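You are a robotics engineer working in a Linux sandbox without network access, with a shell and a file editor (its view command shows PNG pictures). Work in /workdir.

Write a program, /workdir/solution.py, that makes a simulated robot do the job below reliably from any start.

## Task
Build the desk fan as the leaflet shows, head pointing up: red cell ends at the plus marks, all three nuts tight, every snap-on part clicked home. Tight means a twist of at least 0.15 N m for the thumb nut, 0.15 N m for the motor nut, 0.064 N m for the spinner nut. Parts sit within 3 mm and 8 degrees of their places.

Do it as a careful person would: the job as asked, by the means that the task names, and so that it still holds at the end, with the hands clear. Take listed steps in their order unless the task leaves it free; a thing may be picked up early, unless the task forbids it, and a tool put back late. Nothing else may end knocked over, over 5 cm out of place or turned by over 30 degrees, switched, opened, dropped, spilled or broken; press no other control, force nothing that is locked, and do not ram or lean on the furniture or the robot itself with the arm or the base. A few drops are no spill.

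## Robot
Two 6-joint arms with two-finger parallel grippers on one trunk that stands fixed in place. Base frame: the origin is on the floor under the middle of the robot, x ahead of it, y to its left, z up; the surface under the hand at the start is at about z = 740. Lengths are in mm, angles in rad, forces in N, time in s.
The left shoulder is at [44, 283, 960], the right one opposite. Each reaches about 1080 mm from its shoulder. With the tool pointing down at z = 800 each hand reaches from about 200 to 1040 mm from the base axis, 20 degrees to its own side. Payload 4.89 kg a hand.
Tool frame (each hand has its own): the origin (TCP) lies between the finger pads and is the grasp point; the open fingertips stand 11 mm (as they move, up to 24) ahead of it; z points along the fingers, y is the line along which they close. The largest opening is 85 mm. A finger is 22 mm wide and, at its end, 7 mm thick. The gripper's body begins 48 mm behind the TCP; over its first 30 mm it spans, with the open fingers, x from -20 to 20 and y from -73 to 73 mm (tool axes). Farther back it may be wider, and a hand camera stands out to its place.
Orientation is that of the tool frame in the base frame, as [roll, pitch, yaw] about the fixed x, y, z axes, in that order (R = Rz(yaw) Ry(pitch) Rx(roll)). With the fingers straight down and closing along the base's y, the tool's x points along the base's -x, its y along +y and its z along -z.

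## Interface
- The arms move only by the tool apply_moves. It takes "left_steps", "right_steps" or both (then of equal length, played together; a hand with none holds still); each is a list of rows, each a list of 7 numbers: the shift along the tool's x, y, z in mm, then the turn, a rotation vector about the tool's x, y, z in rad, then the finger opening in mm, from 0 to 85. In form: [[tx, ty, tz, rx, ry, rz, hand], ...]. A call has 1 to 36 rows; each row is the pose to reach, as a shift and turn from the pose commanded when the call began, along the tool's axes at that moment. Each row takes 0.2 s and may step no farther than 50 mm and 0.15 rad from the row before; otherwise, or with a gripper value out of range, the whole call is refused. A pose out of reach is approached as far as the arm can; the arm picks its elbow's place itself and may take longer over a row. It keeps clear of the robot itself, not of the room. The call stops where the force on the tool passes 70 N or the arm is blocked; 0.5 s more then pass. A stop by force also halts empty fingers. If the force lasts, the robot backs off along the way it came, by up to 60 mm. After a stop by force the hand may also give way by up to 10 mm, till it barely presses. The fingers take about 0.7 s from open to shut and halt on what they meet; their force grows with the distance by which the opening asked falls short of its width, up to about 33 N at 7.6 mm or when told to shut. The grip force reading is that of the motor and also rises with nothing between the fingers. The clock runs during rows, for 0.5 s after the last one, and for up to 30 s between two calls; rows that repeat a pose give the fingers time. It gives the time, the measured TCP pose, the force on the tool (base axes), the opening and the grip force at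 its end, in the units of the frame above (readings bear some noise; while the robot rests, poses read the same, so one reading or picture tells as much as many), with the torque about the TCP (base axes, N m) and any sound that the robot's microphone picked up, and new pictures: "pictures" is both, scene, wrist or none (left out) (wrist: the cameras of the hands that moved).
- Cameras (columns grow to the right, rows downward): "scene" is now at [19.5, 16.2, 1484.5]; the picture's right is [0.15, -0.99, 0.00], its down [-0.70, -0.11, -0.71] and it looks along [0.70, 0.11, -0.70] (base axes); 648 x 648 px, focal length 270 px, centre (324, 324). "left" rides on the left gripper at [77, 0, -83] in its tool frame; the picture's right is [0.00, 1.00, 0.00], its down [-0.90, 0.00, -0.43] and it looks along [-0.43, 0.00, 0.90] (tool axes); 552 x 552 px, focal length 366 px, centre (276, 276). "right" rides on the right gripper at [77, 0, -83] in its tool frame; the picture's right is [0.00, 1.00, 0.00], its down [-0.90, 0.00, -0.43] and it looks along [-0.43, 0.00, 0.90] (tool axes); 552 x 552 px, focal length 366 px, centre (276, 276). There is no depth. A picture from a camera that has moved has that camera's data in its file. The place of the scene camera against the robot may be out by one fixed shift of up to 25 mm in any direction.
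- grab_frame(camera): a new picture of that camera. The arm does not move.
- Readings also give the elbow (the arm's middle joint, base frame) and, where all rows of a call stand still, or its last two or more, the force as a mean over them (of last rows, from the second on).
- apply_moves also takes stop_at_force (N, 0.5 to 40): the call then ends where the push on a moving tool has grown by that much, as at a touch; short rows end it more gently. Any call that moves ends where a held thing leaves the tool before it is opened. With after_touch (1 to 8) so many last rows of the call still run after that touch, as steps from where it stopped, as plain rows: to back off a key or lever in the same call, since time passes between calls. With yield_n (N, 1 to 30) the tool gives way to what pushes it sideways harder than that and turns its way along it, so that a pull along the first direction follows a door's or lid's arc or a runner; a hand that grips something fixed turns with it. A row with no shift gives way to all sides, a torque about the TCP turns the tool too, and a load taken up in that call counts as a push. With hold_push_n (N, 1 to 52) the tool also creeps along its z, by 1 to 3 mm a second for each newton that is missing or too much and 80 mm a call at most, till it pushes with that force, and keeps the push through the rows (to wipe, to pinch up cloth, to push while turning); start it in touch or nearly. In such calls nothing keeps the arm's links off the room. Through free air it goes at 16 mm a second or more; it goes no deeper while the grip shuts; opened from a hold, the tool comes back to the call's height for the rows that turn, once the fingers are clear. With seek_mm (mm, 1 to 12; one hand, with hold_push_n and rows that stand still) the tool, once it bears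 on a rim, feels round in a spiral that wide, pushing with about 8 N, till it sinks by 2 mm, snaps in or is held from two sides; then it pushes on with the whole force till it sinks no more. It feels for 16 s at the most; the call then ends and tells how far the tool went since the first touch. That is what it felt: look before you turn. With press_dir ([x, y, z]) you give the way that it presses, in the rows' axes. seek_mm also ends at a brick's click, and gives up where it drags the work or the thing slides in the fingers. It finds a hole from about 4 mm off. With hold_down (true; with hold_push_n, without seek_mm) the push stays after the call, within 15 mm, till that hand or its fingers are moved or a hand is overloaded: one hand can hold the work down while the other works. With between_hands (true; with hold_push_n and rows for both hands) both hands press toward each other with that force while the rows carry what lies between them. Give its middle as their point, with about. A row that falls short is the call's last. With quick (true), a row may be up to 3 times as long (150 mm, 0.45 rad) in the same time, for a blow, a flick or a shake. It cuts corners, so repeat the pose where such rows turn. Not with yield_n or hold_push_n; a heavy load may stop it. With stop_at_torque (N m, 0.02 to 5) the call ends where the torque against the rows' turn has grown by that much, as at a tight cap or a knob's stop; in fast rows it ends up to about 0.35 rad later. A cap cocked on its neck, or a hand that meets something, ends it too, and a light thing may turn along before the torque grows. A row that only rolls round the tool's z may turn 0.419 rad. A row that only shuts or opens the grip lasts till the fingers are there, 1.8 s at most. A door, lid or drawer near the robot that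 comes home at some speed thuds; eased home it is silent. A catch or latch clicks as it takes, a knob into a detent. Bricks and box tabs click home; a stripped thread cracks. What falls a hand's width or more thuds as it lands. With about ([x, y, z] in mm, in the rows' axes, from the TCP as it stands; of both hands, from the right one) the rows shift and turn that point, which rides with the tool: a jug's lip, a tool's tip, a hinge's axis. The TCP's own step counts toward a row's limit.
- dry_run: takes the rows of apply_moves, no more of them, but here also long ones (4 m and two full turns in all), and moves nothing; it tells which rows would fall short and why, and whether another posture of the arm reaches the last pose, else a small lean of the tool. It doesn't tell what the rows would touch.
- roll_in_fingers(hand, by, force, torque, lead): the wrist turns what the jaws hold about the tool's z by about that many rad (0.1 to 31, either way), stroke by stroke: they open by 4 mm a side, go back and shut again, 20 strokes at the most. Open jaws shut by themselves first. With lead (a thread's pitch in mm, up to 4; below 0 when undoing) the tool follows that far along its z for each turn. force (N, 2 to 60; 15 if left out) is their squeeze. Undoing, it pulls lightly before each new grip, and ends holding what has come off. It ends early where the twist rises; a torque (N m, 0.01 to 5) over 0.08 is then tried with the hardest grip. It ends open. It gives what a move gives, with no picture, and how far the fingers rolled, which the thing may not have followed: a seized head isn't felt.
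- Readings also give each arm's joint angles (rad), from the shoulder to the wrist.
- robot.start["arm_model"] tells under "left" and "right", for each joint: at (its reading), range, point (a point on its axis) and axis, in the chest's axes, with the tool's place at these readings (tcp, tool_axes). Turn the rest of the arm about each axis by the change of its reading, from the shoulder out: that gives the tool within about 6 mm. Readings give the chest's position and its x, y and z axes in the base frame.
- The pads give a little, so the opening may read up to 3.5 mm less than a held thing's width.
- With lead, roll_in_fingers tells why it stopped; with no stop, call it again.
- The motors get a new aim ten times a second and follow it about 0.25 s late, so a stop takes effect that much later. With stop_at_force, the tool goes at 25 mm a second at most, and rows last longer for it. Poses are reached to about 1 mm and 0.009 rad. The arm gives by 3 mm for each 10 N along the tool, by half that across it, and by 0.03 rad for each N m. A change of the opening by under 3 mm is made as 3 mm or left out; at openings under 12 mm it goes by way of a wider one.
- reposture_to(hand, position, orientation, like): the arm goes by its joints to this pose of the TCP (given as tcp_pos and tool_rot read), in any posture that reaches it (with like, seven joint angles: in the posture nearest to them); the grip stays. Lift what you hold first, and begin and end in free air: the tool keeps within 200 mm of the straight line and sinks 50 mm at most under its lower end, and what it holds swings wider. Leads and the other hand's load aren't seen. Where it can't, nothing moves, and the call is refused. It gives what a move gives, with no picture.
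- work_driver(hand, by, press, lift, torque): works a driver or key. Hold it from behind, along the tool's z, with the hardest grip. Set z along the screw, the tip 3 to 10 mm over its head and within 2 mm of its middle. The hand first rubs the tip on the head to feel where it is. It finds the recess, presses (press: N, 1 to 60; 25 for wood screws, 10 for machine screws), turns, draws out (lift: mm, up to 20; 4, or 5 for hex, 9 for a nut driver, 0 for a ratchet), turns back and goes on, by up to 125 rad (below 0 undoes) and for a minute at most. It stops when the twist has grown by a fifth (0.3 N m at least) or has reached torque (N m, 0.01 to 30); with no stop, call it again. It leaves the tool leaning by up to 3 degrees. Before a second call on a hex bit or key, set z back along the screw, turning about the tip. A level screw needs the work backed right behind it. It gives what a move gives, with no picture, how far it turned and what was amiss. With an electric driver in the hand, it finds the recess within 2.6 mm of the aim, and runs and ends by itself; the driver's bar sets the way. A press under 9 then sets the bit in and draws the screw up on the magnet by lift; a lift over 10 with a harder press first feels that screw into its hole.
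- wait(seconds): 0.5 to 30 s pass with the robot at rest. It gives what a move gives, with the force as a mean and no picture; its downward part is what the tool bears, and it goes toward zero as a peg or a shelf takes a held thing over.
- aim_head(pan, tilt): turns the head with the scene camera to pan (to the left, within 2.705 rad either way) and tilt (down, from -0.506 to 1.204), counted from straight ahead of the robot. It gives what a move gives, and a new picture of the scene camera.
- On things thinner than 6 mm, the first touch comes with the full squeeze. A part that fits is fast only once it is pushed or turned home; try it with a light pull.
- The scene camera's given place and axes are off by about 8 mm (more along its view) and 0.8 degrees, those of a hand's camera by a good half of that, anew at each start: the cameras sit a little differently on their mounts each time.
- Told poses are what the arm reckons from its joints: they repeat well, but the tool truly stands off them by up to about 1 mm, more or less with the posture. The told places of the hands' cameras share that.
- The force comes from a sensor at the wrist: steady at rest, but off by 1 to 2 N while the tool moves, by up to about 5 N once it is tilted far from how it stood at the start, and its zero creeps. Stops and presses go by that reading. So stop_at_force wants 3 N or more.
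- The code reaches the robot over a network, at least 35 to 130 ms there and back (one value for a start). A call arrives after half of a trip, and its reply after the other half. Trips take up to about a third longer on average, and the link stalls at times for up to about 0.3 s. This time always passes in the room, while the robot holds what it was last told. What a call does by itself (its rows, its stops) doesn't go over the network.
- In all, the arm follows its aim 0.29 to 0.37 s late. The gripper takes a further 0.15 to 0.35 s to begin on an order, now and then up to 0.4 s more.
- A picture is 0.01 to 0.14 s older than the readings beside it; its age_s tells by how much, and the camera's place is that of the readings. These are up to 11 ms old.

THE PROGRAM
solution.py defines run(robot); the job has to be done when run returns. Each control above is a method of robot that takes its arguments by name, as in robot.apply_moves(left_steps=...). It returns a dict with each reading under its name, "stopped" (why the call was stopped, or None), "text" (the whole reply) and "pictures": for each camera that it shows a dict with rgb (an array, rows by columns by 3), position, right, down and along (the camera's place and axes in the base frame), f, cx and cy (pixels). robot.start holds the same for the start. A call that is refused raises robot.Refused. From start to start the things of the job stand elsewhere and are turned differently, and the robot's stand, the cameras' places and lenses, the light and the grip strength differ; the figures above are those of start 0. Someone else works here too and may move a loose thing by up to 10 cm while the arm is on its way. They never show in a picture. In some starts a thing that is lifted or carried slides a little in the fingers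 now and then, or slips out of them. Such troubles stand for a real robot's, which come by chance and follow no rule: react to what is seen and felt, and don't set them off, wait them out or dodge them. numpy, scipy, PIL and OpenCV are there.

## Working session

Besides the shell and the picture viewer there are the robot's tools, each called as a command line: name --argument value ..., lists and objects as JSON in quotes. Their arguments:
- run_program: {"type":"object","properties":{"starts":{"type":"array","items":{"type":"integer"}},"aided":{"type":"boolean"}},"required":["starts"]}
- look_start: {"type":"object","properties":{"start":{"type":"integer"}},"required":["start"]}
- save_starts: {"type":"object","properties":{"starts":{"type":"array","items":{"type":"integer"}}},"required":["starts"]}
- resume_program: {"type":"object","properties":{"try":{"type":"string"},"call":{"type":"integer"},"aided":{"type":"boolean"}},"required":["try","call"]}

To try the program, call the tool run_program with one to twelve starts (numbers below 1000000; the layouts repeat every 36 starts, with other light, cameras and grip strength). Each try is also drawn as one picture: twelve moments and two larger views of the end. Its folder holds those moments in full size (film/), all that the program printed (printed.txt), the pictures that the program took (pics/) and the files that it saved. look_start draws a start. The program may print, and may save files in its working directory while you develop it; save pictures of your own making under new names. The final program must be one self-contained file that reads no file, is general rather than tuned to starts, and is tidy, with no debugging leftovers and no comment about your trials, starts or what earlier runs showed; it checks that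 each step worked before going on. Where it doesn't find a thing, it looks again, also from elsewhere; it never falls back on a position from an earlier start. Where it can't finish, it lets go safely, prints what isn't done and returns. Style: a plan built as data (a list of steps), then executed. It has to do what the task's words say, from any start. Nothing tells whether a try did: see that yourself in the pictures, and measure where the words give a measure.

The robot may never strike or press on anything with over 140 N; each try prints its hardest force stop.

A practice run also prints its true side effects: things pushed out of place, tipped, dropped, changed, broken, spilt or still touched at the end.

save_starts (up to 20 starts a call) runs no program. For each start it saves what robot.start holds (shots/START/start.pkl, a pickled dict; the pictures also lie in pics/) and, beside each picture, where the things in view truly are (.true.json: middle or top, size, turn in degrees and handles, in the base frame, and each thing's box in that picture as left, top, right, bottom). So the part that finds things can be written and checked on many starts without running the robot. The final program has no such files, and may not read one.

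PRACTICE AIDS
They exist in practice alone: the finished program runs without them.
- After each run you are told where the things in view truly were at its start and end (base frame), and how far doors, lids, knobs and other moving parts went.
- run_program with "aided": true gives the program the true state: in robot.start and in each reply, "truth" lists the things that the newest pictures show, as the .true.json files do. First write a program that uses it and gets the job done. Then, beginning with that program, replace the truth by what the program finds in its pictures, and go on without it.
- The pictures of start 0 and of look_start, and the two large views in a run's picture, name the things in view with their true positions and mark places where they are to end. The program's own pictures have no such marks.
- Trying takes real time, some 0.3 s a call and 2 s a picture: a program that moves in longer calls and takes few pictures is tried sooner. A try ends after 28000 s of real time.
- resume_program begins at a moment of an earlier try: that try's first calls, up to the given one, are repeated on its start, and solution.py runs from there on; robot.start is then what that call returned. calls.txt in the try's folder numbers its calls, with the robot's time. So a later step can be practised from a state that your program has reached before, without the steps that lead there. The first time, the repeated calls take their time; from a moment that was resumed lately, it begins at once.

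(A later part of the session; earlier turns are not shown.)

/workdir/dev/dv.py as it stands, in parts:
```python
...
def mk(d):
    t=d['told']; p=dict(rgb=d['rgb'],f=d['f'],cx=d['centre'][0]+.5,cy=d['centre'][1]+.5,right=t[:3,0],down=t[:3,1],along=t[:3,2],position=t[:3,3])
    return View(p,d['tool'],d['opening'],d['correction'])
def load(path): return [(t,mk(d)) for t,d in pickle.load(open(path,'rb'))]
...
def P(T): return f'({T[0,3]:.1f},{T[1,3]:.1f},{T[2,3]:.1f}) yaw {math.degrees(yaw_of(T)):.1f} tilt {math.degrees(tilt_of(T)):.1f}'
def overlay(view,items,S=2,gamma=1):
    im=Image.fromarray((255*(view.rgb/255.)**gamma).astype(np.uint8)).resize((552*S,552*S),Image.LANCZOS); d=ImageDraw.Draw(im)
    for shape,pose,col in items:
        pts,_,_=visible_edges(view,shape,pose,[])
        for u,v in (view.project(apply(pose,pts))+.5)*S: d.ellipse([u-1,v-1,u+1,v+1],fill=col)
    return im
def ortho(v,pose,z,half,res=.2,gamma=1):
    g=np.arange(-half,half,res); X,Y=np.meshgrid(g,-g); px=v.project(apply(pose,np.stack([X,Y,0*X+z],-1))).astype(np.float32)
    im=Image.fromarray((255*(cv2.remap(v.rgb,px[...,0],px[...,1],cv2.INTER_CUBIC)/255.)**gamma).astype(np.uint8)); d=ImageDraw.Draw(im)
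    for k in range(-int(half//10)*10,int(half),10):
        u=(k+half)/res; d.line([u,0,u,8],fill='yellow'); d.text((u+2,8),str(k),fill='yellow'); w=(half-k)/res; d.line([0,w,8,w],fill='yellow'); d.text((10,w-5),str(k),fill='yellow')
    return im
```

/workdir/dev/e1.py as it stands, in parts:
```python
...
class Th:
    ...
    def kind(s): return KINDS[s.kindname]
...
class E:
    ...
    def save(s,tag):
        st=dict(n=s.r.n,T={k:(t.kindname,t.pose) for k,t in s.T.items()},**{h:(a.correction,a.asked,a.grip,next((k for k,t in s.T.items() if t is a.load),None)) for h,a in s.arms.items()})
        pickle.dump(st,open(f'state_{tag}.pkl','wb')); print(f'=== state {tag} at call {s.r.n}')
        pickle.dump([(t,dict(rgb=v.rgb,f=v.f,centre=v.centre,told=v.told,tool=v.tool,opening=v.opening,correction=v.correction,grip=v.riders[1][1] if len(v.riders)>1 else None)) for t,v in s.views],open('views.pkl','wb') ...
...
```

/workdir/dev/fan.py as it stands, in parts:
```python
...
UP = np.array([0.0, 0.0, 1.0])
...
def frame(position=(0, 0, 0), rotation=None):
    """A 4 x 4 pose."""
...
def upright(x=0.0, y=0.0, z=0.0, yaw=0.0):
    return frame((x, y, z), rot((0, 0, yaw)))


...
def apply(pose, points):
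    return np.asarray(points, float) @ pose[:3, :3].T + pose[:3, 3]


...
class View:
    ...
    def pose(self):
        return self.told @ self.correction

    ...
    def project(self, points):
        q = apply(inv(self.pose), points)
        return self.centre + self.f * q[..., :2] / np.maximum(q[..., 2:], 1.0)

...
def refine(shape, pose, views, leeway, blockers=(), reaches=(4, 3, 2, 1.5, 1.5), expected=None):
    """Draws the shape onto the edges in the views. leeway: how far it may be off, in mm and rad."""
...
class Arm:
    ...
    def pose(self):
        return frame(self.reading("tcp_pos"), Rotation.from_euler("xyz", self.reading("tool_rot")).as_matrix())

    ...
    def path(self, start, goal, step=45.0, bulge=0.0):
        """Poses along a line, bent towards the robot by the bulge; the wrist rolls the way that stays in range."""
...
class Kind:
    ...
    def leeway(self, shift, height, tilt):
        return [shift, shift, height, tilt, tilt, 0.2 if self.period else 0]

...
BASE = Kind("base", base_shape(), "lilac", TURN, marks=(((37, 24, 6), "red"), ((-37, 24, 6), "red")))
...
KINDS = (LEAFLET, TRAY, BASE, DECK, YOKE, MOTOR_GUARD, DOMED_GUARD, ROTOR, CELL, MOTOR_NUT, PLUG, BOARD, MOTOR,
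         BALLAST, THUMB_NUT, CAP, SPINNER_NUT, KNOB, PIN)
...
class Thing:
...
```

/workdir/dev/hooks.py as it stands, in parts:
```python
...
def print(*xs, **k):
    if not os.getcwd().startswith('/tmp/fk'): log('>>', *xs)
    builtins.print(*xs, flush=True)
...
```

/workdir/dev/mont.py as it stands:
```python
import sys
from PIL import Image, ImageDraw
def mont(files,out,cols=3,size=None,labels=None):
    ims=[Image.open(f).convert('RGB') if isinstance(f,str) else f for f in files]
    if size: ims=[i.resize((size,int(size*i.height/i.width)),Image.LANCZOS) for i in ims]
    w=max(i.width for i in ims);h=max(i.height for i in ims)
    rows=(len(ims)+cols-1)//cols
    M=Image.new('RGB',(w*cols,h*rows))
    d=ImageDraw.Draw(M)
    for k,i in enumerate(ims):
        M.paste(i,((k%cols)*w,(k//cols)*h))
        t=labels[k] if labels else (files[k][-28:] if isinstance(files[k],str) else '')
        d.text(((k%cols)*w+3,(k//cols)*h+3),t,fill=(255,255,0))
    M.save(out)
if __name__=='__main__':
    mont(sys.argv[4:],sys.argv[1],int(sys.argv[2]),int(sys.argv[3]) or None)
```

```bash
cd /workdir && cat >> dev/dv.py <<'EOF'
import glob
KK={k.name:k for k in KINDS}
def kept(run,start,n):
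    f=sorted(glob.glob(f'/workdir/runs/{run}_start{start}/views/{n:04d}_*.pkl'))[0]; L=pickle.load(open(f,'rb')); V=[]
    for t,d in L[:-1]:
        d['rgb']=cv2.imdecode(d['jpg'],-1); v=mk(d); v.grip=d['grip']; V.append(v)
    return V,[Thing(KK[k],*r) for k,*r in L[-1][1]]
def crop(v,items,centre,half=150,S=3,gamma=1):
    im=overlay(v,items,S,gamma); u,w=(v.project(np.array(centre,float))+.5)*S; return im.crop((int(u-half*S),int(w-half*S),int(u+half*S),int(w+half*S)))
def row(ims,path,cols=None):
    cols=cols or len(ims); w,h=max(i.width for i in ims),max(i.height for i in ims); M=Image.new('RGB',(w*cols,h*-(-len(ims)//cols)))
    for k,i in enumerate(ims): M.paste(i,(k%cols*w,k//cols*h))
    M.save('/workdir/view/'+path)
EOF
cat > dev/tmp.py <<'EOF'
import sys; sys.path.insert(0,'/workdir/dev')
from dv import *
V,T=kept('012',2,142); b=[t for t in T if t.kind is BASE][0]
row([crop(V[1],[],b.position+15*UP,150,2),crop(V[1],[(b.kind.shape,upright(708,-29.4,740,math.radians(-91.5)),'red')],b.position+15*UP,150,2)],'a.png')
EOF
python3 dev/tmp.py
```

```text
(no output)
```

View /workdir/view/a.png

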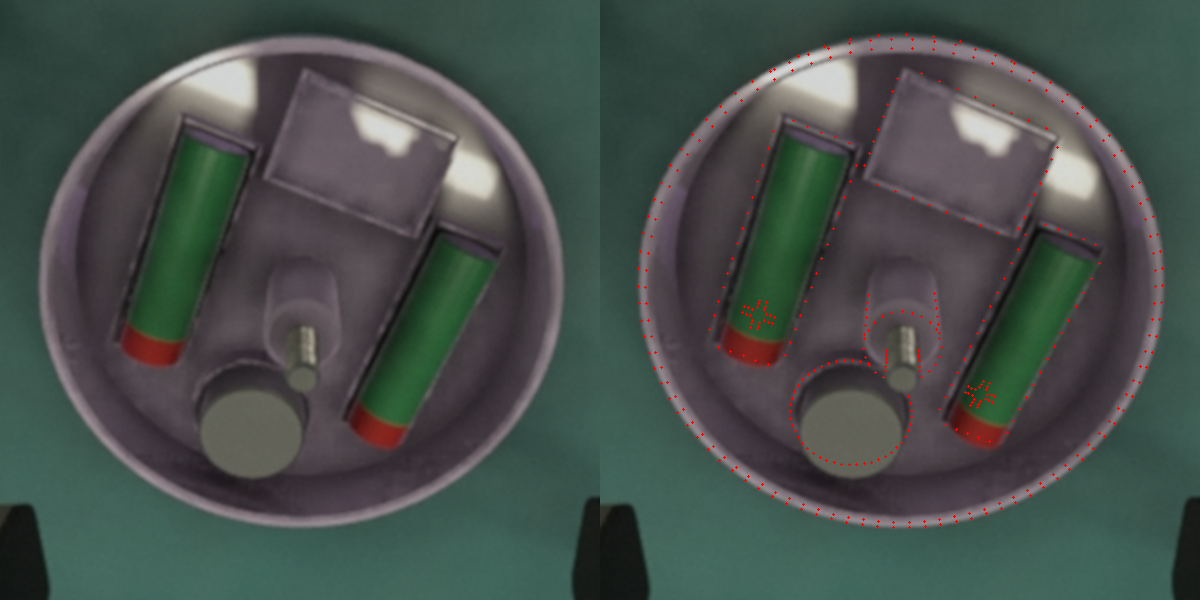

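```bash
cd /workdir && cat > dev/tmp.py <<'EOF'
import sys; sys.path.insert(0,'/workdir/dev')
from dv import *
V,T=kept('012',0,61); b=[t for t in T if t.kind is BASE][0]
f=refine(BASE.shape,b.pose,V,BASE.leeway(3,1,.003)); print(P(f.pose),f.share)
ims=[ortho(V[1],f.pose@frame((0,-40,0)),10.2,32,.11),ortho(V[1],f.pose@frame((37,-15,0)),12.7,32,.11)]
row(ims,'a.png')
# profiles across walls, averaged along them, for each view
def prof(v,a,b_,n,z):
    s=np.arange(-6,6,.1); t=np.linspace(0,1,30)[:,None,None]
    p=np.array([*a,z])*(1-t)+np.array([*b_,z])*t+s[None,:,None]*np.array([*n,0]); px=v.project(apply(f.pose,p)).astype(np.float32)
    g=cv2.remap(v.rgb,px[...,0],px[...,1],cv2.INTER_CUBIC).astype(float).mean((0,2)); d=np.gradient(g,s)
    k=[i for i in range(1,len(s)-1) if abs(d[i])>=abs(d[i-1]) and abs(d[i])>abs(d[i+1]) and abs(d[i])>6]
    return ' '.join(f'{s[i]:+.1f}({d[i]:.0f})' for i in k)
for name,a,b_,n,z in [('board -y',(-15,-58.4),(15,-58.4),(0,-1),10.2),('board +y',(-22,-27.5),(-12,-27.5),(0,1),10.2),('board +x',(23.3,-54),(23.3,-38),(1,0),10.2),('board -x',(-23.3,-54),(-23.3,-38),(-1,0),10.2),
   ('bay +x out',(48.7,-25),(48.7,15),(1,0),12.7),('bay +x in',(25.3,-20),(25.3,15),(-1,0),12.7),('bay -x out',(-48.7,-25),(-48.7,15),(-1,0),12.7),('bay end -y',(31,-35.3),(43,-35.3),(0,-1),12.7),('bay end +y',(31,35.3),(43,35.3),(0,1),12.7)]:
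    print(name,' | '.join(prof(v,a,b_,n,z) for v in V))
EOF
python3 dev/tmp.py
```

```text
(743.1,121.9,740.1) yaw -90.7 tilt 0.0 0.8828478520357662
board -y -5.8(-7) -5.1(-9) -2.5(-63) -1.6(35) -0.1(49) +1.0(-107) +2.9(-6) | -3.1(-76) -2.4(89) -1.1(-121) -0.5(50) +0.2(-14) +2.5(-6) +2.9(-6) +3.6(-9) +4.3(-7) +4.8(-7) +5.1(-7) | -2.7(-17) -0.8(13) +0.2(-70)
board +y -5.9(-6) -4.9(-11) -3.7(-107) -2.9(98) -1.8(-134) -0.9(7) -0.3(-6) +0.4(26) +1.5(9) +2.4(13) +2.6(12) +2.9(12) +3.4(8) | -4.8(-7) -2.9(-38) -2.1(22) -0.8(59) +0.2(-79) +1.1(9) +2.7(6) | -5.1(-7) -4.0(6) -3.2(-10) -2.2(64) -1.0(-103) +0.1(15) +1.3(10) +1.6(9) +2.0(7)
board +x -4.9(-12) -4.6(-11) -3.1(8) -2.1(-101) -0.9(47) +0.9(110) +2.1(-85) | -5.6(-9) -4.9(-8) -3.9(-8) -2.4(-72) -0.8(81) +0.4(-76) +1.4(7) +5.7(10) | -3.3(37) -2.1(-85) -1.2(8) +0.2(-25)
board -x -4.9(8) -3.9(-78) -3.2(103) -2.1(-171) -1.0(13) +0.5(44) +1.5(13) +2.1(14) +2.6(19) +3.1(20) +3.7(15) +4.2(13) | -5.6(-7) -4.1(-8) -3.1(17) -2.5(-16) -1.6(51) -0.8(18) -0.2(-12) | -4.4(-10) -1.9(-61) -0.8(41) +1.0(75) +2.1(-98) +3.3(10)
bay +x out -5.0(10) -3.2(42) -2.2(-8) -1.0(88) +0.1(-98) +1.8(7) | -5.3(-7) -2.7(17) -0.9(53) +0.1(-73) +1.2(7) | -5.2(-7) -4.1(-7) -3.1(-8) -2.1(36) -0.9(41) -0.0(-84) +3.1(8) +3.6(8) +4.0(7) +4.8(12)
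bay +x in -0.9(32) +0.1(-92) +2.1(-22) +3.5(28) +4.8(13) | -1.9(19) -1.0(11) -0.1(-73) +1.0(7) +1.3(6) +4.5(7) +5.2(9) +5.5(8) | -5.4(-8) -3.4(7) -3.2(6) -2.4(22) -1.7(-7) -0.9(58) +0.1(-84) +1.1(10) +2.5(13) +2.9(13) +4.1(12)
bay -x out -5.6(-9) -5.4(-9) -4.6(-11) -2.7(-14) -1.9(56) -0.8(46) +0.1(-108) +2.9(8) +3.1(8) +3.8(9) +4.0(9) +5.5(6) +5.7(7) | -5.6(-9) -4.3(-9) -3.4(35) -1.0(34) -0.1(-79) | -4.7(12) -3.0(41) -2.0(-8) -0.8(89) +0.3(-109) +1.7(9)
bay end -y -4.4(36) -3.4(-94) -1.2(166) +0.1(-99) +2.2(-12) +2.5(-11) +3.1(-13) +3.6(-13) +4.0(-14) +4.4(-16) +4.9(-14) | -1.0(50) -0.0(-88) +1.2(23) +3.3(11) +4.1(8) +4.6(8) | -5.5(-6) -4.4(-9) -3.5(-11) -2.6(61) -1.9(-23) -0.9(33) -0.0(-83) +0.9(8)
bay end +y -5.6(-9) -2.8(17) -0.9(81) -0.1(-119) +1.1(14) +3.0(9) | -4.8(8) -3.2(45) -1.2(48) -0.2(-60) +1.1(10) +3.3(7) | -4.3(-20) -2.8(30) -1.0(71) -0.1(-87) +0.9(11) +5.1(7) +5.3(7)
```

View /workdir/view/a.png

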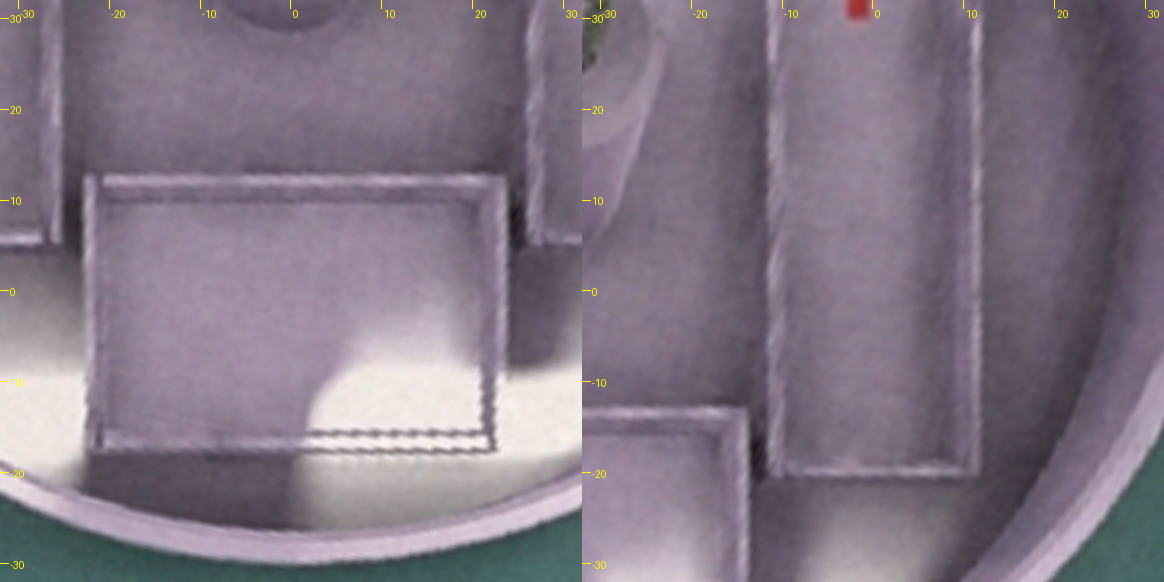

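```bash
cd /workdir && wc -l src/*.py dev/*.py && cat src/a_geom.py src/b_shapes.py
```

```text
   234 src/a_geom.py
   231 src/b_shapes.py
   272 src/c_fit.py
   198 src/d_arm.py
   140 src/e_kinds.py
   191 src/f_find.py
   201 src/g_room.py
   411 src/h_job.py
    74 src/i_plan.py
    49 dev/base.py
    18 dev/data3.py
    43 dev/dv.py
   131 dev/e1.py
    55 dev/fake.py
  2007 dev/fan.py
    55 dev/hooks.py
    32 dev/m1.py
    28 dev/m2.py
    15 dev/m3.py
     5 dev/m4.py
    57 dev/m5.py
    40 dev/m6.py
    30 dev/m7.py
   133 dev/meas.py
    16 dev/mont.py
    15 dev/r1.py
    19 dev/r2.py
    11 dev/r3.py
    89 dev/r4.py
    10 dev/t1.py
    16 dev/t2.py
    21 dev/t3.py
    31 dev/t4.py
    16 dev/tmp.py
    10 dev/v1.py
     7 dev/v2.py
    50 dev/xb.py
  4961 total
"""Builds the desk fan of the leaflet with two arms, by model-based vision and touch."""
import copy
import math
from collections import Counter
from dataclasses import dataclass
from functools import cached_property, lru_cache, reduce
from itertools import chain, islice, product

import cv2
import numpy as np
from scipy import ndimage
from scipy.spatial import cKDTree
from scipy.spatial.transform import Rotation

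TABLE_Z = 740.0
HANDS = ("left", "right")
UP = np.array([0.0, 0.0, 1.0])
TURN = 2 * math.pi


# --------------------------------------------------------------------------- frames

def frame(position=(0, 0, 0), rotation=None):
    """A 4 x 4 pose."""
    pose = np.eye(4)
    pose[:3, 3] = position
    if rotation is not None:
        pose[:3, :3] = rotation
    return pose


def rot(vector):
    return cv2.Rodrigues(np.asarray(vector, float))[0]


def rotvec(matrix):
    return Rotation.from_matrix(matrix[:3, :3]).as_rotvec()


def upright(x=0.0, y=0.0, z=0.0, yaw=0.0):
    return frame((x, y, z), rot((0, 0, yaw)))


def turned(x=0.0, y=0.0, z=0.0):
    return frame(rotation=rot((x, y, z)))


def inv(pose):
    return frame(-pose[:3, :3].T @ pose[:3, 3], pose[:3, :3].T)


def apply(pose, points):
    return np.asarray(points, float) @ pose[:3, :3].T + pose[:3, 3]


def shifted(pose, by):
    """The pose moved along the axes of the frame that it is given in."""
    return frame(pose[:3, 3] + by, pose[:3, :3])


def nudged(pose, step):
    """The pose moved and turned about its own origin, along the outer frame's axes."""
    return frame(pose[:3, 3] + step[:3], rot(step[3:]) @ pose[:3, :3])


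def raised(pose, by):
    return shifted(pose, by * UP)


def levelled(pose):
    return upright(*pose[:3, 3], yaw_of(pose))


def yaw_of(pose):
    return math.atan2(pose[1, 0], pose[0, 0])


def tilt_of(pose):
    return math.acos(np.clip(pose[2, 2], -1, 1))


def wrap(angle, period=TURN):
    return (angle + period / 2) % period - period / 2


def unit(vector):
    return np.asarray(vector, float) / np.linalg.norm(vector)


def cross(a, b):
    return np.array([a[1] * b[2] - a[2] * b[1], a[2] * b[0] - a[0] * b[2], a[0] * b[1] - a[1] * b[0]])


def gap(a, b):
    """Distance and angle between two poses."""
    return np.linalg.norm(a[:3, 3] - b[:3, 3]), np.linalg.norm(rotvec(inv(a) @ b))


# --------------------------------------------------------------------------- shapes

class Shape:
    """A thing's sharp edges and round outlines, for fitting, and its solids, for hiding and clearance."""

    def __init__(self, laid=None):
        self.laid = np.eye(4) if laid is None else laid
        self.unlaid = inv(self.laid)
        self.points, self.tangents = np.zeros((0, 3)), np.zeros((0, 3))
        self.outlines = np.zeros((0, 4))
        self.tubes, self.boxes = np.zeros((0, 6)), np.zeros((0, 6))

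    def _edge(self, points, tangents):
        self.points = np.vstack([self.points, points])
        self.tangents = np.vstack([self.tangents, tangents])
        return self

    def circle(self, r, z, x=0.0, y=0.0, n=48, span=(0.0, TURN)):
        a = span[0] + (np.arange(n) + 0.5) / n * (span[1] - span[0])
        return self._edge(np.c_[x + r * np.cos(a), y + r * np.sin(a), np.full(n, z)],
                          np.c_[-np.sin(a), np.cos(a), np.zeros(n)])

    def line(self, a, b, n=8):
        a, b = np.array(a, float), np.array(b, float)
        t = (np.arange(n)[:, None] + 1.0) / (n + 1)
        return self._edge(a + t * (b - a), np.tile(unit(b - a), (n, 1)))

    def rect(self, x0, x1, y0, y1, z, nx=8, ny=8):
        for y in (y0, y1):
            self.line((x0, y, z), (x1, y, z), nx)
        for x in (x0, x1):
            self.line((x, y0, z), (x, y1, z), ny)
        return self

    def outline(self, r, z0, z1, x=0.0, y=0.0, n=6):
        """The two sides of an upright cylinder, which depend on where it is seen from."""
        z = z0 + (np.arange(n) + 1.0) / (n + 1) * (z1 - z0)
        self.outlines = np.vstack([self.outlines, np.c_[np.full(n, x), np.full(n, y), z, np.full(n, r)]])
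        return self

    def tube(self, r_in, r_out, z0, z1, x=0.0, y=0.0):
        self.tubes = np.vstack([self.tubes, [x, y, r_in, r_out, z0, z1]])
        return self

    def box(self, x0, x1, y0, y1, z0, z1):
        self.boxes = np.vstack([self.boxes, [min(x0, x1), min(y0, y1), z0, max(x0, x1), max(y0, y1), z1]])
        return self

    @cached_property
    def telling(self):
        """The shape without the edges that look the same at every turn."""
        shape = copy.copy(self)
        if np.allclose(self.laid, np.eye(4)):
            keep = (np.abs((self.points * self.tangents)[:, :2].sum(1)) > 1e-6) | (np.abs(self.tangents[:, 2]) > 0.5)
            shape.points, shape.tangents = self.points[keep], self.tangents[keep]
            shape.outlines = self.outlines[self.outlines[:, :2].any(1)]
        return shape

    @cached_property
    def cloud(self):
        """Points all over the solids' faces and the edges."""
        step, points = max(4.5, np.abs(self.boxes).max(initial=0) / 25), [self.points]

        def along(a, b):
            return np.linspace(a, b, math.ceil((b - a) / step) + 1)

        for box in self.boxes:
            grid = np.stack(np.meshgrid(*map(along, box[:3], box[3:])), -1).reshape(-1, 3)
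            points.append(grid[(grid[:, :2] == box[:2]).any(1) | (grid == box[3:]).any(1)])
        for x, y, r_in, r_out, z0, z1 in self.tubes:
            for r in along(r_in, r_out):
                a = np.linspace(0, TURN, math.ceil(TURN * r / step) + 5)[1:]
                points += [np.c_[x + r * np.cos(a), y + r * np.sin(a), np.full(len(a), z)]
                           for z in (along(z0, z1) if r == r_out else (z1,))]
        return apply(self.laid, np.vstack(points))

    @cached_property
    def extent(self):
        return self.cloud.min(0), self.cloud.max(0)

    def edges(self, eye):
        """Edge points and their directions as seen from the eye (all in the thing's own frame)."""
        eye = apply(self.unlaid, eye)
        points, tangents = [self.points], [self.tangents]
        if len(self.outlines):
            centre, r = self.outlines[:, :3], self.outlines[:, 3]
            towards = eye[:2] - centre[:, :2]
            heading = np.arctan2(towards[:, 1], towards[:, 0])
            spread = np.arccos(np.clip(r / np.maximum(np.hypot(*towards.T), 1e-6), 0, 1))
            for a in (heading + spread, heading - spread):
                points.append(centre + np.c_[r * np.cos(a), r * np.sin(a), 0 * a])
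                tangents.append(np.tile(UP, (len(a), 1)))
        return apply(self.laid, np.vstack(points)), np.vstack(tangents) @ self.laid[:3, :3].T

    def hides(self, points, eye, grow):
        """Which points the solids, grown by so much, hide from the eye."""
        points = apply(self.unlaid, points)
        ray = apply(self.unlaid, eye) - points
        ray[np.abs(ray) < 1e-9] = 1e-9
        hidden = np.zeros(len(points), bool)
        if len(self.boxes):
            a = (self.boxes[:, None, :3] - grow - points) / ray
            b = (self.boxes[:, None, 3:] + grow - points) / ray
            enter, leave = np.minimum(a, b).max(2), np.maximum(a, b).min(2)
            hidden |= (np.maximum(enter, 0) < np.minimum(leave, 1)).any(0)
        if len(self.tubes):
            x, y, r_in, r_out, z0, z1 = self.tubes.T[:, :, None]
            px, py = points[:, 0] - x, points[:, 1] - y
            flat = ray[:, 0] ** 2 + ray[:, 1] ** 2
            nearest = -(px * ray[:, 0] + py * ray[:, 1]) / flat
            miss = px ** 2 + py ** 2 - nearest ** 2 * flat
            outer = np.sqrt(np.maximum((r_out + grow) ** 2 - miss, 0) / flat)
            bore = np.where(r_in > 0, np.maximum(r_in - grow, 0), 0)
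            inner = np.sqrt(np.maximum(bore ** 2 - miss, 0) / flat)
            a, b = (z0 - grow - points[:, 2]) / ray[:, 2], (z1 + grow - points[:, 2]) / ray[:, 2]
            enter = np.maximum(np.maximum(np.minimum(a, b), nearest - outer), 0)
            leave = np.minimum(np.minimum(np.maximum(a, b), nearest + outer), 1)
            hidden |= ((enter < leave) & ((enter < nearest - inner) | (leave > nearest + inner))).any(0)
        return hidden

    def distance(self, points):
        """How far each point is from the solids; negative inside."""
        points = apply(self.unlaid, points)
        best = np.full(len(points), np.inf)
        if len(self.boxes):
            q = np.maximum(self.boxes[:, None, :3] - points, points - self.boxes[:, None, 3:])
            best = np.minimum(best, (np.linalg.norm(np.maximum(q, 0), axis=2) + np.minimum(q.max(2), 0)).min(0))
        if len(self.tubes):
            x, y, r_in, r_out, z0, z1 = self.tubes.T[:, :, None]
            r = np.hypot(points[:, 0] - x, points[:, 1] - y)
            a = np.maximum(np.where(r_in > 0, r_in - r, -np.inf), r - r_out)
            b = np.maximum(z0 - points[:, 2], points[:, 2] - z1)
            outside = np.hypot(np.maximum(a, 0), np.maximum(b, 0))
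            best = np.minimum(best, (outside + np.minimum(np.maximum(a, b), 0)).min(0))
        return best


# Each part's frame stands in the middle of its underside, z up. In the base's frame the ballast
# lies towards +y and the knob towards -y.

SIDES = (1, -1)


def base_shape():
    s = Shape().tube(67, 70, 0, 29.6).tube(0, 70, 0, 6).tube(0, 9.7, 0, 47.1).tube(0, 4, 0, 65)
    s.circle(70, 29.6, n=90).circle(68.1, 29.6, n=90).circle(70, 2.2, n=60)
    s.outline(9.65, 8, 47).outline(3.95, 47, 62).circle(9.65, 47.1, n=24)
    s.circle(18.85, 13.5, 0, 42).tube(16.6, 18.85, 0, 13.5, 0, 42)
    s.rect(-23.3, 23.3, -58.4, -27.5, 10.2)
    for g in SIDES:
        s.rect(g * 37 - 11.7, g * 37 + 11.7, -35.3, 35.3, 12.7, 5, 14)
        s.box(g * 25.3, g * 27.3, -35.3, 35.3, 0, 12.7).box(g * 46.7, g * 48.7, -35.3, 35.3, 0, 12.7)
        for a in SIDES:
            for b in SIDES:
                s.line((g * 37 + a * 1.1, 24 + b, 6), (g * 37 + a * 1.1, 24 + 6 * b, 6), 3)
                s.line((g * 37 + b, 24 + a * 1.1, 6), (g * 37 + 6 * b, 24 + a * 1.1, 6), 3)
    return s


def ballast_shape():
    s = Shape().tube(0, 16, 0, 19).tube(0, 15, 0, 20)
    return s.circle(15, 20).circle(16, 19).outline(16, 0, 19).circle(16, 0.8, n=24)


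def cell_shape():
    """It lies along x, the red end towards +x."""
    s = Shape(frame((0, 0, 9), rot((0, math.pi / 2, 0)))).tube(0, 9.1, -32.3, 32.3)
    return s.circle(8.9, -32.2, n=24).circle(8.9, 32.2, n=24).circle(9.1, 23.3, n=24).outline(9.15, -32, 32, n=16)


def board_shape():
    s = Shape().box(-20, 20, -12, 12, 0, 1.4).tube(0, 7.5, 0, 11.3).tube(0, 3, 0, 31).box(-18, -12, -2, 8, 0, 6.5)
    s.rect(-20.1, 20.1, -12.05, 12.05, 1.3, 12, 8).rect(-18, -12, -2, 8, 6.5, 3, 4)
    return s.circle(7.5, 11.3, n=24).outline(7.5, 2, 11, n=4).outline(2.95, 13, 30, n=8).circle(2.2, 31, n=10)


def deck_shape():
    s = Shape().tube(10.7, 69.5, 4, 7).tube(64, 66.5, 0, 4).tube(10.7, 21.9, 4, 16)
    s.circle(69.5, 7, n=90).circle(10.67, 16).circle(21.9, 16).circle(5.36, 7, 0, -43, n=24)
    for g in SIDES:
        s.box(-12, 12, g * 15.5, g * 18.5, 16, 20.5)
    return s


def knob_shape():
    """Its mark points towards -y."""
    s = Shape().tube(0, 12, 0, 12.6).tube(0, 11, 0, 13.7)
    s.circle(11.05, 13.7, n=32).circle(12, 12.6, n=32).circle(12, 0.2, n=32).outline(12, 0, 9)
    return s.rect(-1.3, 1.3, -11, -1, 13.7, 1, 8)


def yoke_shape():
    s = Shape().box(-94, 94, -14.8, 14.8, 0, 7.4).circle(4.8, 7.4, n=20)
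    for g in SIDES:
        s.line((-78, g * 14.8, 7.4), (78, g * 14.8, 7.4), 24).box(g * 78, g * 94, -16.5, 16.5, 0, 71)
        s.line((g * 94, -10.5, 71), (g * 94, 10.5, 71), 6).line((g * 78, -10.5, 71), (g * 78, 10.5, 71), 6)
        for e in SIDES:
            s.box(g * 78, g * 94, e * 10.5, e * 17, 71, 80.3).box(g * 78, g * 94, e * 12, e * 17, 71, 81.8)
            s.box(g * 78, g * 94, e * 17, e * 20, 71, 79)
            s.line((g * 78, e * 12, 81.8), (g * 94, e * 12, 81.8), 5)
            s.line((g * 81, e * 17, 81.8), (g * 91, e * 17, 81.8), 4)
            for x in (78.1, 94):
                s.line((g * x, e * 16.5, 8), (g * x, e * 16.5, 67), 10)
                s.line((g * x, e * 12, 81.8), (g * x, e * 20, 81.8), 3)
    return s


def thumb_nut_shape():
    s = Shape().tube(4.3, 14.7, 5.5, 16.1).tube(4.3, 8.8, 0, 5.5)
    return s.circle(14.7, 16.1).circle(4.33, 16.1, n=20).circle(14.7, 5.5).outline(14.8, 5.5, 16)


def lug(s, side, bottom, top):
    s.box(-9, 9, side * 74, side * 91, bottom, top).circle(3.42, top, 0, side * 83.15, n=16)
    s.line((-9, side * 91.1, top), (9, side * 91.1, top), 6)
    for e in SIDES:
        s.line((e * 9, side * 75, top), (e * 9, side * 91, top), 6)


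def motor_guard_shape():
    s = Shape().tube(72.2, 75.1, 32.4, 58).tube(17, 19.8, 0, 24.2).tube(0, 27, 0, 3)
    s.circle(75.15, 58, n=90).circle(72.2, 32.4, n=60).circle(19.85, 24.2, n=32).circle(17.75, 24.2, n=32)
    s.circle(27, 3.1, n=32)
    for r0, r1, z0, z1 in ((27, 42, 0, 7), (42, 55, 6, 15), (55, 66, 14, 24), (66, 73, 23, 32)):
        s.tube(r0, r1, z0, z1)
    for g in SIDES:
        lug(s, g, 50, 58)
        s.box(g * 74, g * 93.3, -10.1, 10.1, 37.5, 48.2).line((g * 93.3, -10, 48.2), (g * 93.3, 10, 48.2), 6)
        for e in SIDES:
            s.line((g * 78, e * 10.1, 48.2), (g * 93, e * 10.1, 48.2), 5)
    return s


def cap_shape():
    s = Shape().box(-7.5, 7.5, -20.2, 20.2, 9, 15.7)
    s.rect(-7.75, 7.75, -20.4, 20.4, 15.9, 5, 14).rect(-7.75, 7.75, -20.4, 20.4, 8.8, 5, 14)
    for g in SIDES:
        s.box(-4.6, 4.6, g * 17.5, g * 20.6, 0, 9).line((-4.6, g * 20.6, 0), (4.6, g * 20.6, 0), 4)
        for e in SIDES:
            s.line((e * 4.6, g * 20.6, 0), (e * 4.6, g * 20.6, 8), 3)
    return s


def motor_shape():
    """Its flats face along y."""
    half, x = math.asin(12 / 16), math.sqrt(16 ** 2 - 12 ** 2)
    s = Shape().box(-x, x, -12, 12, 0, 29.8).box(-13.8, 13.8, -8, 8, 0, 29.8).box(-15.5, 15.5, -4, 4, 0, 29.8)
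    s.tube(0, 5, 0, 33.6).tube(0, 3, 0, 67.8).circle(5, 33.6, n=16).outline(3, 37, 66, n=12).circle(2.2, 67.8, n=10)
    for z in (29.8, 4.7):
        for g in SIDES:
            middle = 0 if g > 0 else math.pi
            s.circle(16, z, n=10, span=(middle - half, middle + half)).line((-x, g * 12.05, z), (x, g * 12.05, z))
    return s


def motor_nut_shape():
    s = Shape().tube(9, 24.1, 14.3, 16.8).tube(20.5, 24.3, 0, 14.3)
    return s.circle(24.1, 16.8).circle(9.05, 16.8, n=32).circle(24.45, 0).outline(24.5, 0, 14)


BLADE = np.array([(15.6, -6.9, 1.9), (33.7, -16.2, 1.9), (47.3, -18.6, 1.9), (59.3, -11.3, 1.9), (65.1, 2.6, 3.8),
                  (65.3, 15.1, 6.7), (61.8, 25.7, 9.2), (55.8, 33.7, 11.3), (47.3, 37.4, 13.5), (39.3, 32.1, 13.4),
                  (31.1, 20.6, 13.4), (21.4, 11.0, 13.4), (15.4, 7.2, 13.4)])


def rotor_shape():
    s = Shape().tube(3.4, 14, 0, 21.6).tube(14, 66, 0, 1.9).circle(14, 21.6, n=32).circle(3.45, 21.6, n=16)
    for k in range(5):
        corners = BLADE @ rot((0, 0, k * TURN / 5)).T
        for a, b in zip(corners, corners[1:]):
            s.line(a, b, 2)
    return s


def spinner_nut_shape():
    s = Shape().tube(0, 12.6, 0, 11.8).tube(0, 9, 0, 14.8).tube(0, 4, 0, 16.5)
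    return s.circle(12.7, 11.8, n=40).circle(12.7, 0, n=40).outline(12.8, 0, 12)


def domed_guard_shape():
    s = Shape().tube(72, 75.1, 4.1, 15.7).tube(69.5, 71.7, 0, 4.1).tube(15.4, 18.4, 29, 37.3).tube(0, 22, 26, 29.1)
    s.circle(75.1, 15.7, n=90).circle(75.1, 4.1, n=90).circle(22, 29.1, n=32)
    s.circle(18.43, 37.3, n=32).circle(15.4, 37.3, n=32).circle(15.4, 29.3, n=32)
    for r0, r1, z0, z1 in ((22, 45, 24, 28), (45, 60, 19, 24), (60, 70, 14, 18)):
        s.tube(r0, r1, z0, z1)
    for g in SIDES:
        lug(s, g, 4.1, 7.9)
    return s


def pin_shape():
    s = Shape().tube(0, 6.5, 11.5, 21.6).tube(0, 2.75, 0, 11.5)
    return s.circle(6.47, 21.6, n=24).circle(6.47, 11.5, n=24).outline(6.47, 11.5, 21.6).outline(2.75, 1, 11)


def plug_shape():
    s = Shape().tube(0, 19.1, 8.5, 15.2).tube(0, 17.6, 8.5, 16.8).tube(0, 15, 0, 8.5)
    s.circle(11.1, 16.8, n=32).circle(17.6, 16.8).circle(19.1, 15.2).circle(19.1, 8.55)
    return s.outline(19.1, 8.5, 15.2, n=3).circle(14.9, 0.5)


def tray_shape():
    s = Shape().box(-51.5, 51.5, -41.3, 41.3, 0, 8).rect(-51.5, 51.5, -41.3, 41.3, 8, 20, 16)
    s.rect(-51.5, 51.5, -41.3, 41.3, 0, 10, 8)
    for x in (-34, 4.5):
        s.rect(x - 10, x + 10, -34, 34, 12, 3, 10)
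        for g in SIDES:
            s.box(x + g * 9.8, x + g * 11.5, -35, 35, 0, 12)
    for g in SIDES:
        s.tube(3.2, 6.6, 0, 21, 38.3, g * 22).circle(6.6, 21, 38.3, g * 22, 12).circle(3.2, 21, 38.3, g * 22, 12)
    return s


def leaflet_shape():
    """Its frame lies in the middle of its lower edge; it leans back towards +x."""
    s = Shape(turned(y=math.pi / 6)).box(0, 200, -213.5, 213.5, 0, 310).line((0, -213.5, 0), (0, 213.5, 0), 60)
    for g in SIDES:
        s.line((0, g * 213.5, 0), (0, g * 213.5, 120), 12)
    return s


def tip_of(opening):
    """How far the fingertips stand ahead of the TCP."""
    return math.sqrt(57.49 ** 2 - (opening / 2 - 5.5) ** 2) - 33.0


def finger_shape(opening):
    """The gripper in the tool frame, as its own camera sees it."""
    tip, s = tip_of(opening), Shape().box(-25, 25, -45, 45, -140, -48)
    for g in SIDES:
        inner, outer = g * (opening / 2 + 0.1), g * (opening / 2 + 6.75)
        s.box(-11, 11, inner, outer, tip - 37.3, tip - 2).box(-9, 9, inner, outer, tip - 3, tip)
        s.box(-7, 7, inner, outer + g * 6, tip - 45, tip - 5)
        s.box(-19, 19, inner + g * 1.5, outer + g * 8, tip - 80, tip - 39)
        s.box(-14, 14, outer, outer + g * 26, tip - 90, tip - 44)
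    return s


@lru_cache(maxsize=None)
def hand_shapes(opening):
    """The finger pads, and the rest of the gripper with its camera, in the tool frame."""
    tip, half, pads, body = tip_of(opening), opening / 2, Shape(), Shape()
    body.box(-20, 20, -24, 24, -70, -48).box(-20, 20, -42, 42, -100, -62).box(-56, 100, -25, 25, -121, -81)
    body.tube(0, 42, -170, -85)
    root, knee = (half + 7.5, tip - 46), (half + 25.5, tip - 51)
    links = ((19.5, root, (13, -82), 4), (14, root, knee, 3), (14, knee, (min(55 + half / 3, 66), -63 - half / 1.8), 4))
    for g in SIDES:
        for x, short in ((5.5, 0), (9, 1.3), (11, 4)):
            pads.box(-x, x, g * half, g * (half + 6.75), tip - 37.3, tip - short)
        body.box(-7, 7, g * (half + 6), g * (half + 13), tip - 45, tip - 5)
        for x, a, b, n in links:
            for y, z in np.linspace(a, b, n):
                body.box(-x, x, g * (y - 6), g * (y + 6), z - 6, z + 6)
    return pads, body


def pad_shape(opening):
    """The edges of the finger pads that stand out in the hand's picture."""
    tip, s = tip_of(opening), Shape()
    for g in SIDES:
        inner, outer = g * (opening / 2 + 0.1), g * (opening / 2 + 6.75)
        s.line((-11, inner, tip - 37), (-11, inner, tip - 5), 12).line((-6, inner, tip), (6, inner, tip), 6)
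        s.line((10.4, inner, tip - 2.4), (10.4, outer, tip - 2.4), 5)
        s.line((11, inner + g * 1.4, tip - 37.3), (11, outer, tip - 37.3), 4)
        s.line((11, outer, tip - 37), (11, outer, tip - 5), 12)
    return s
```

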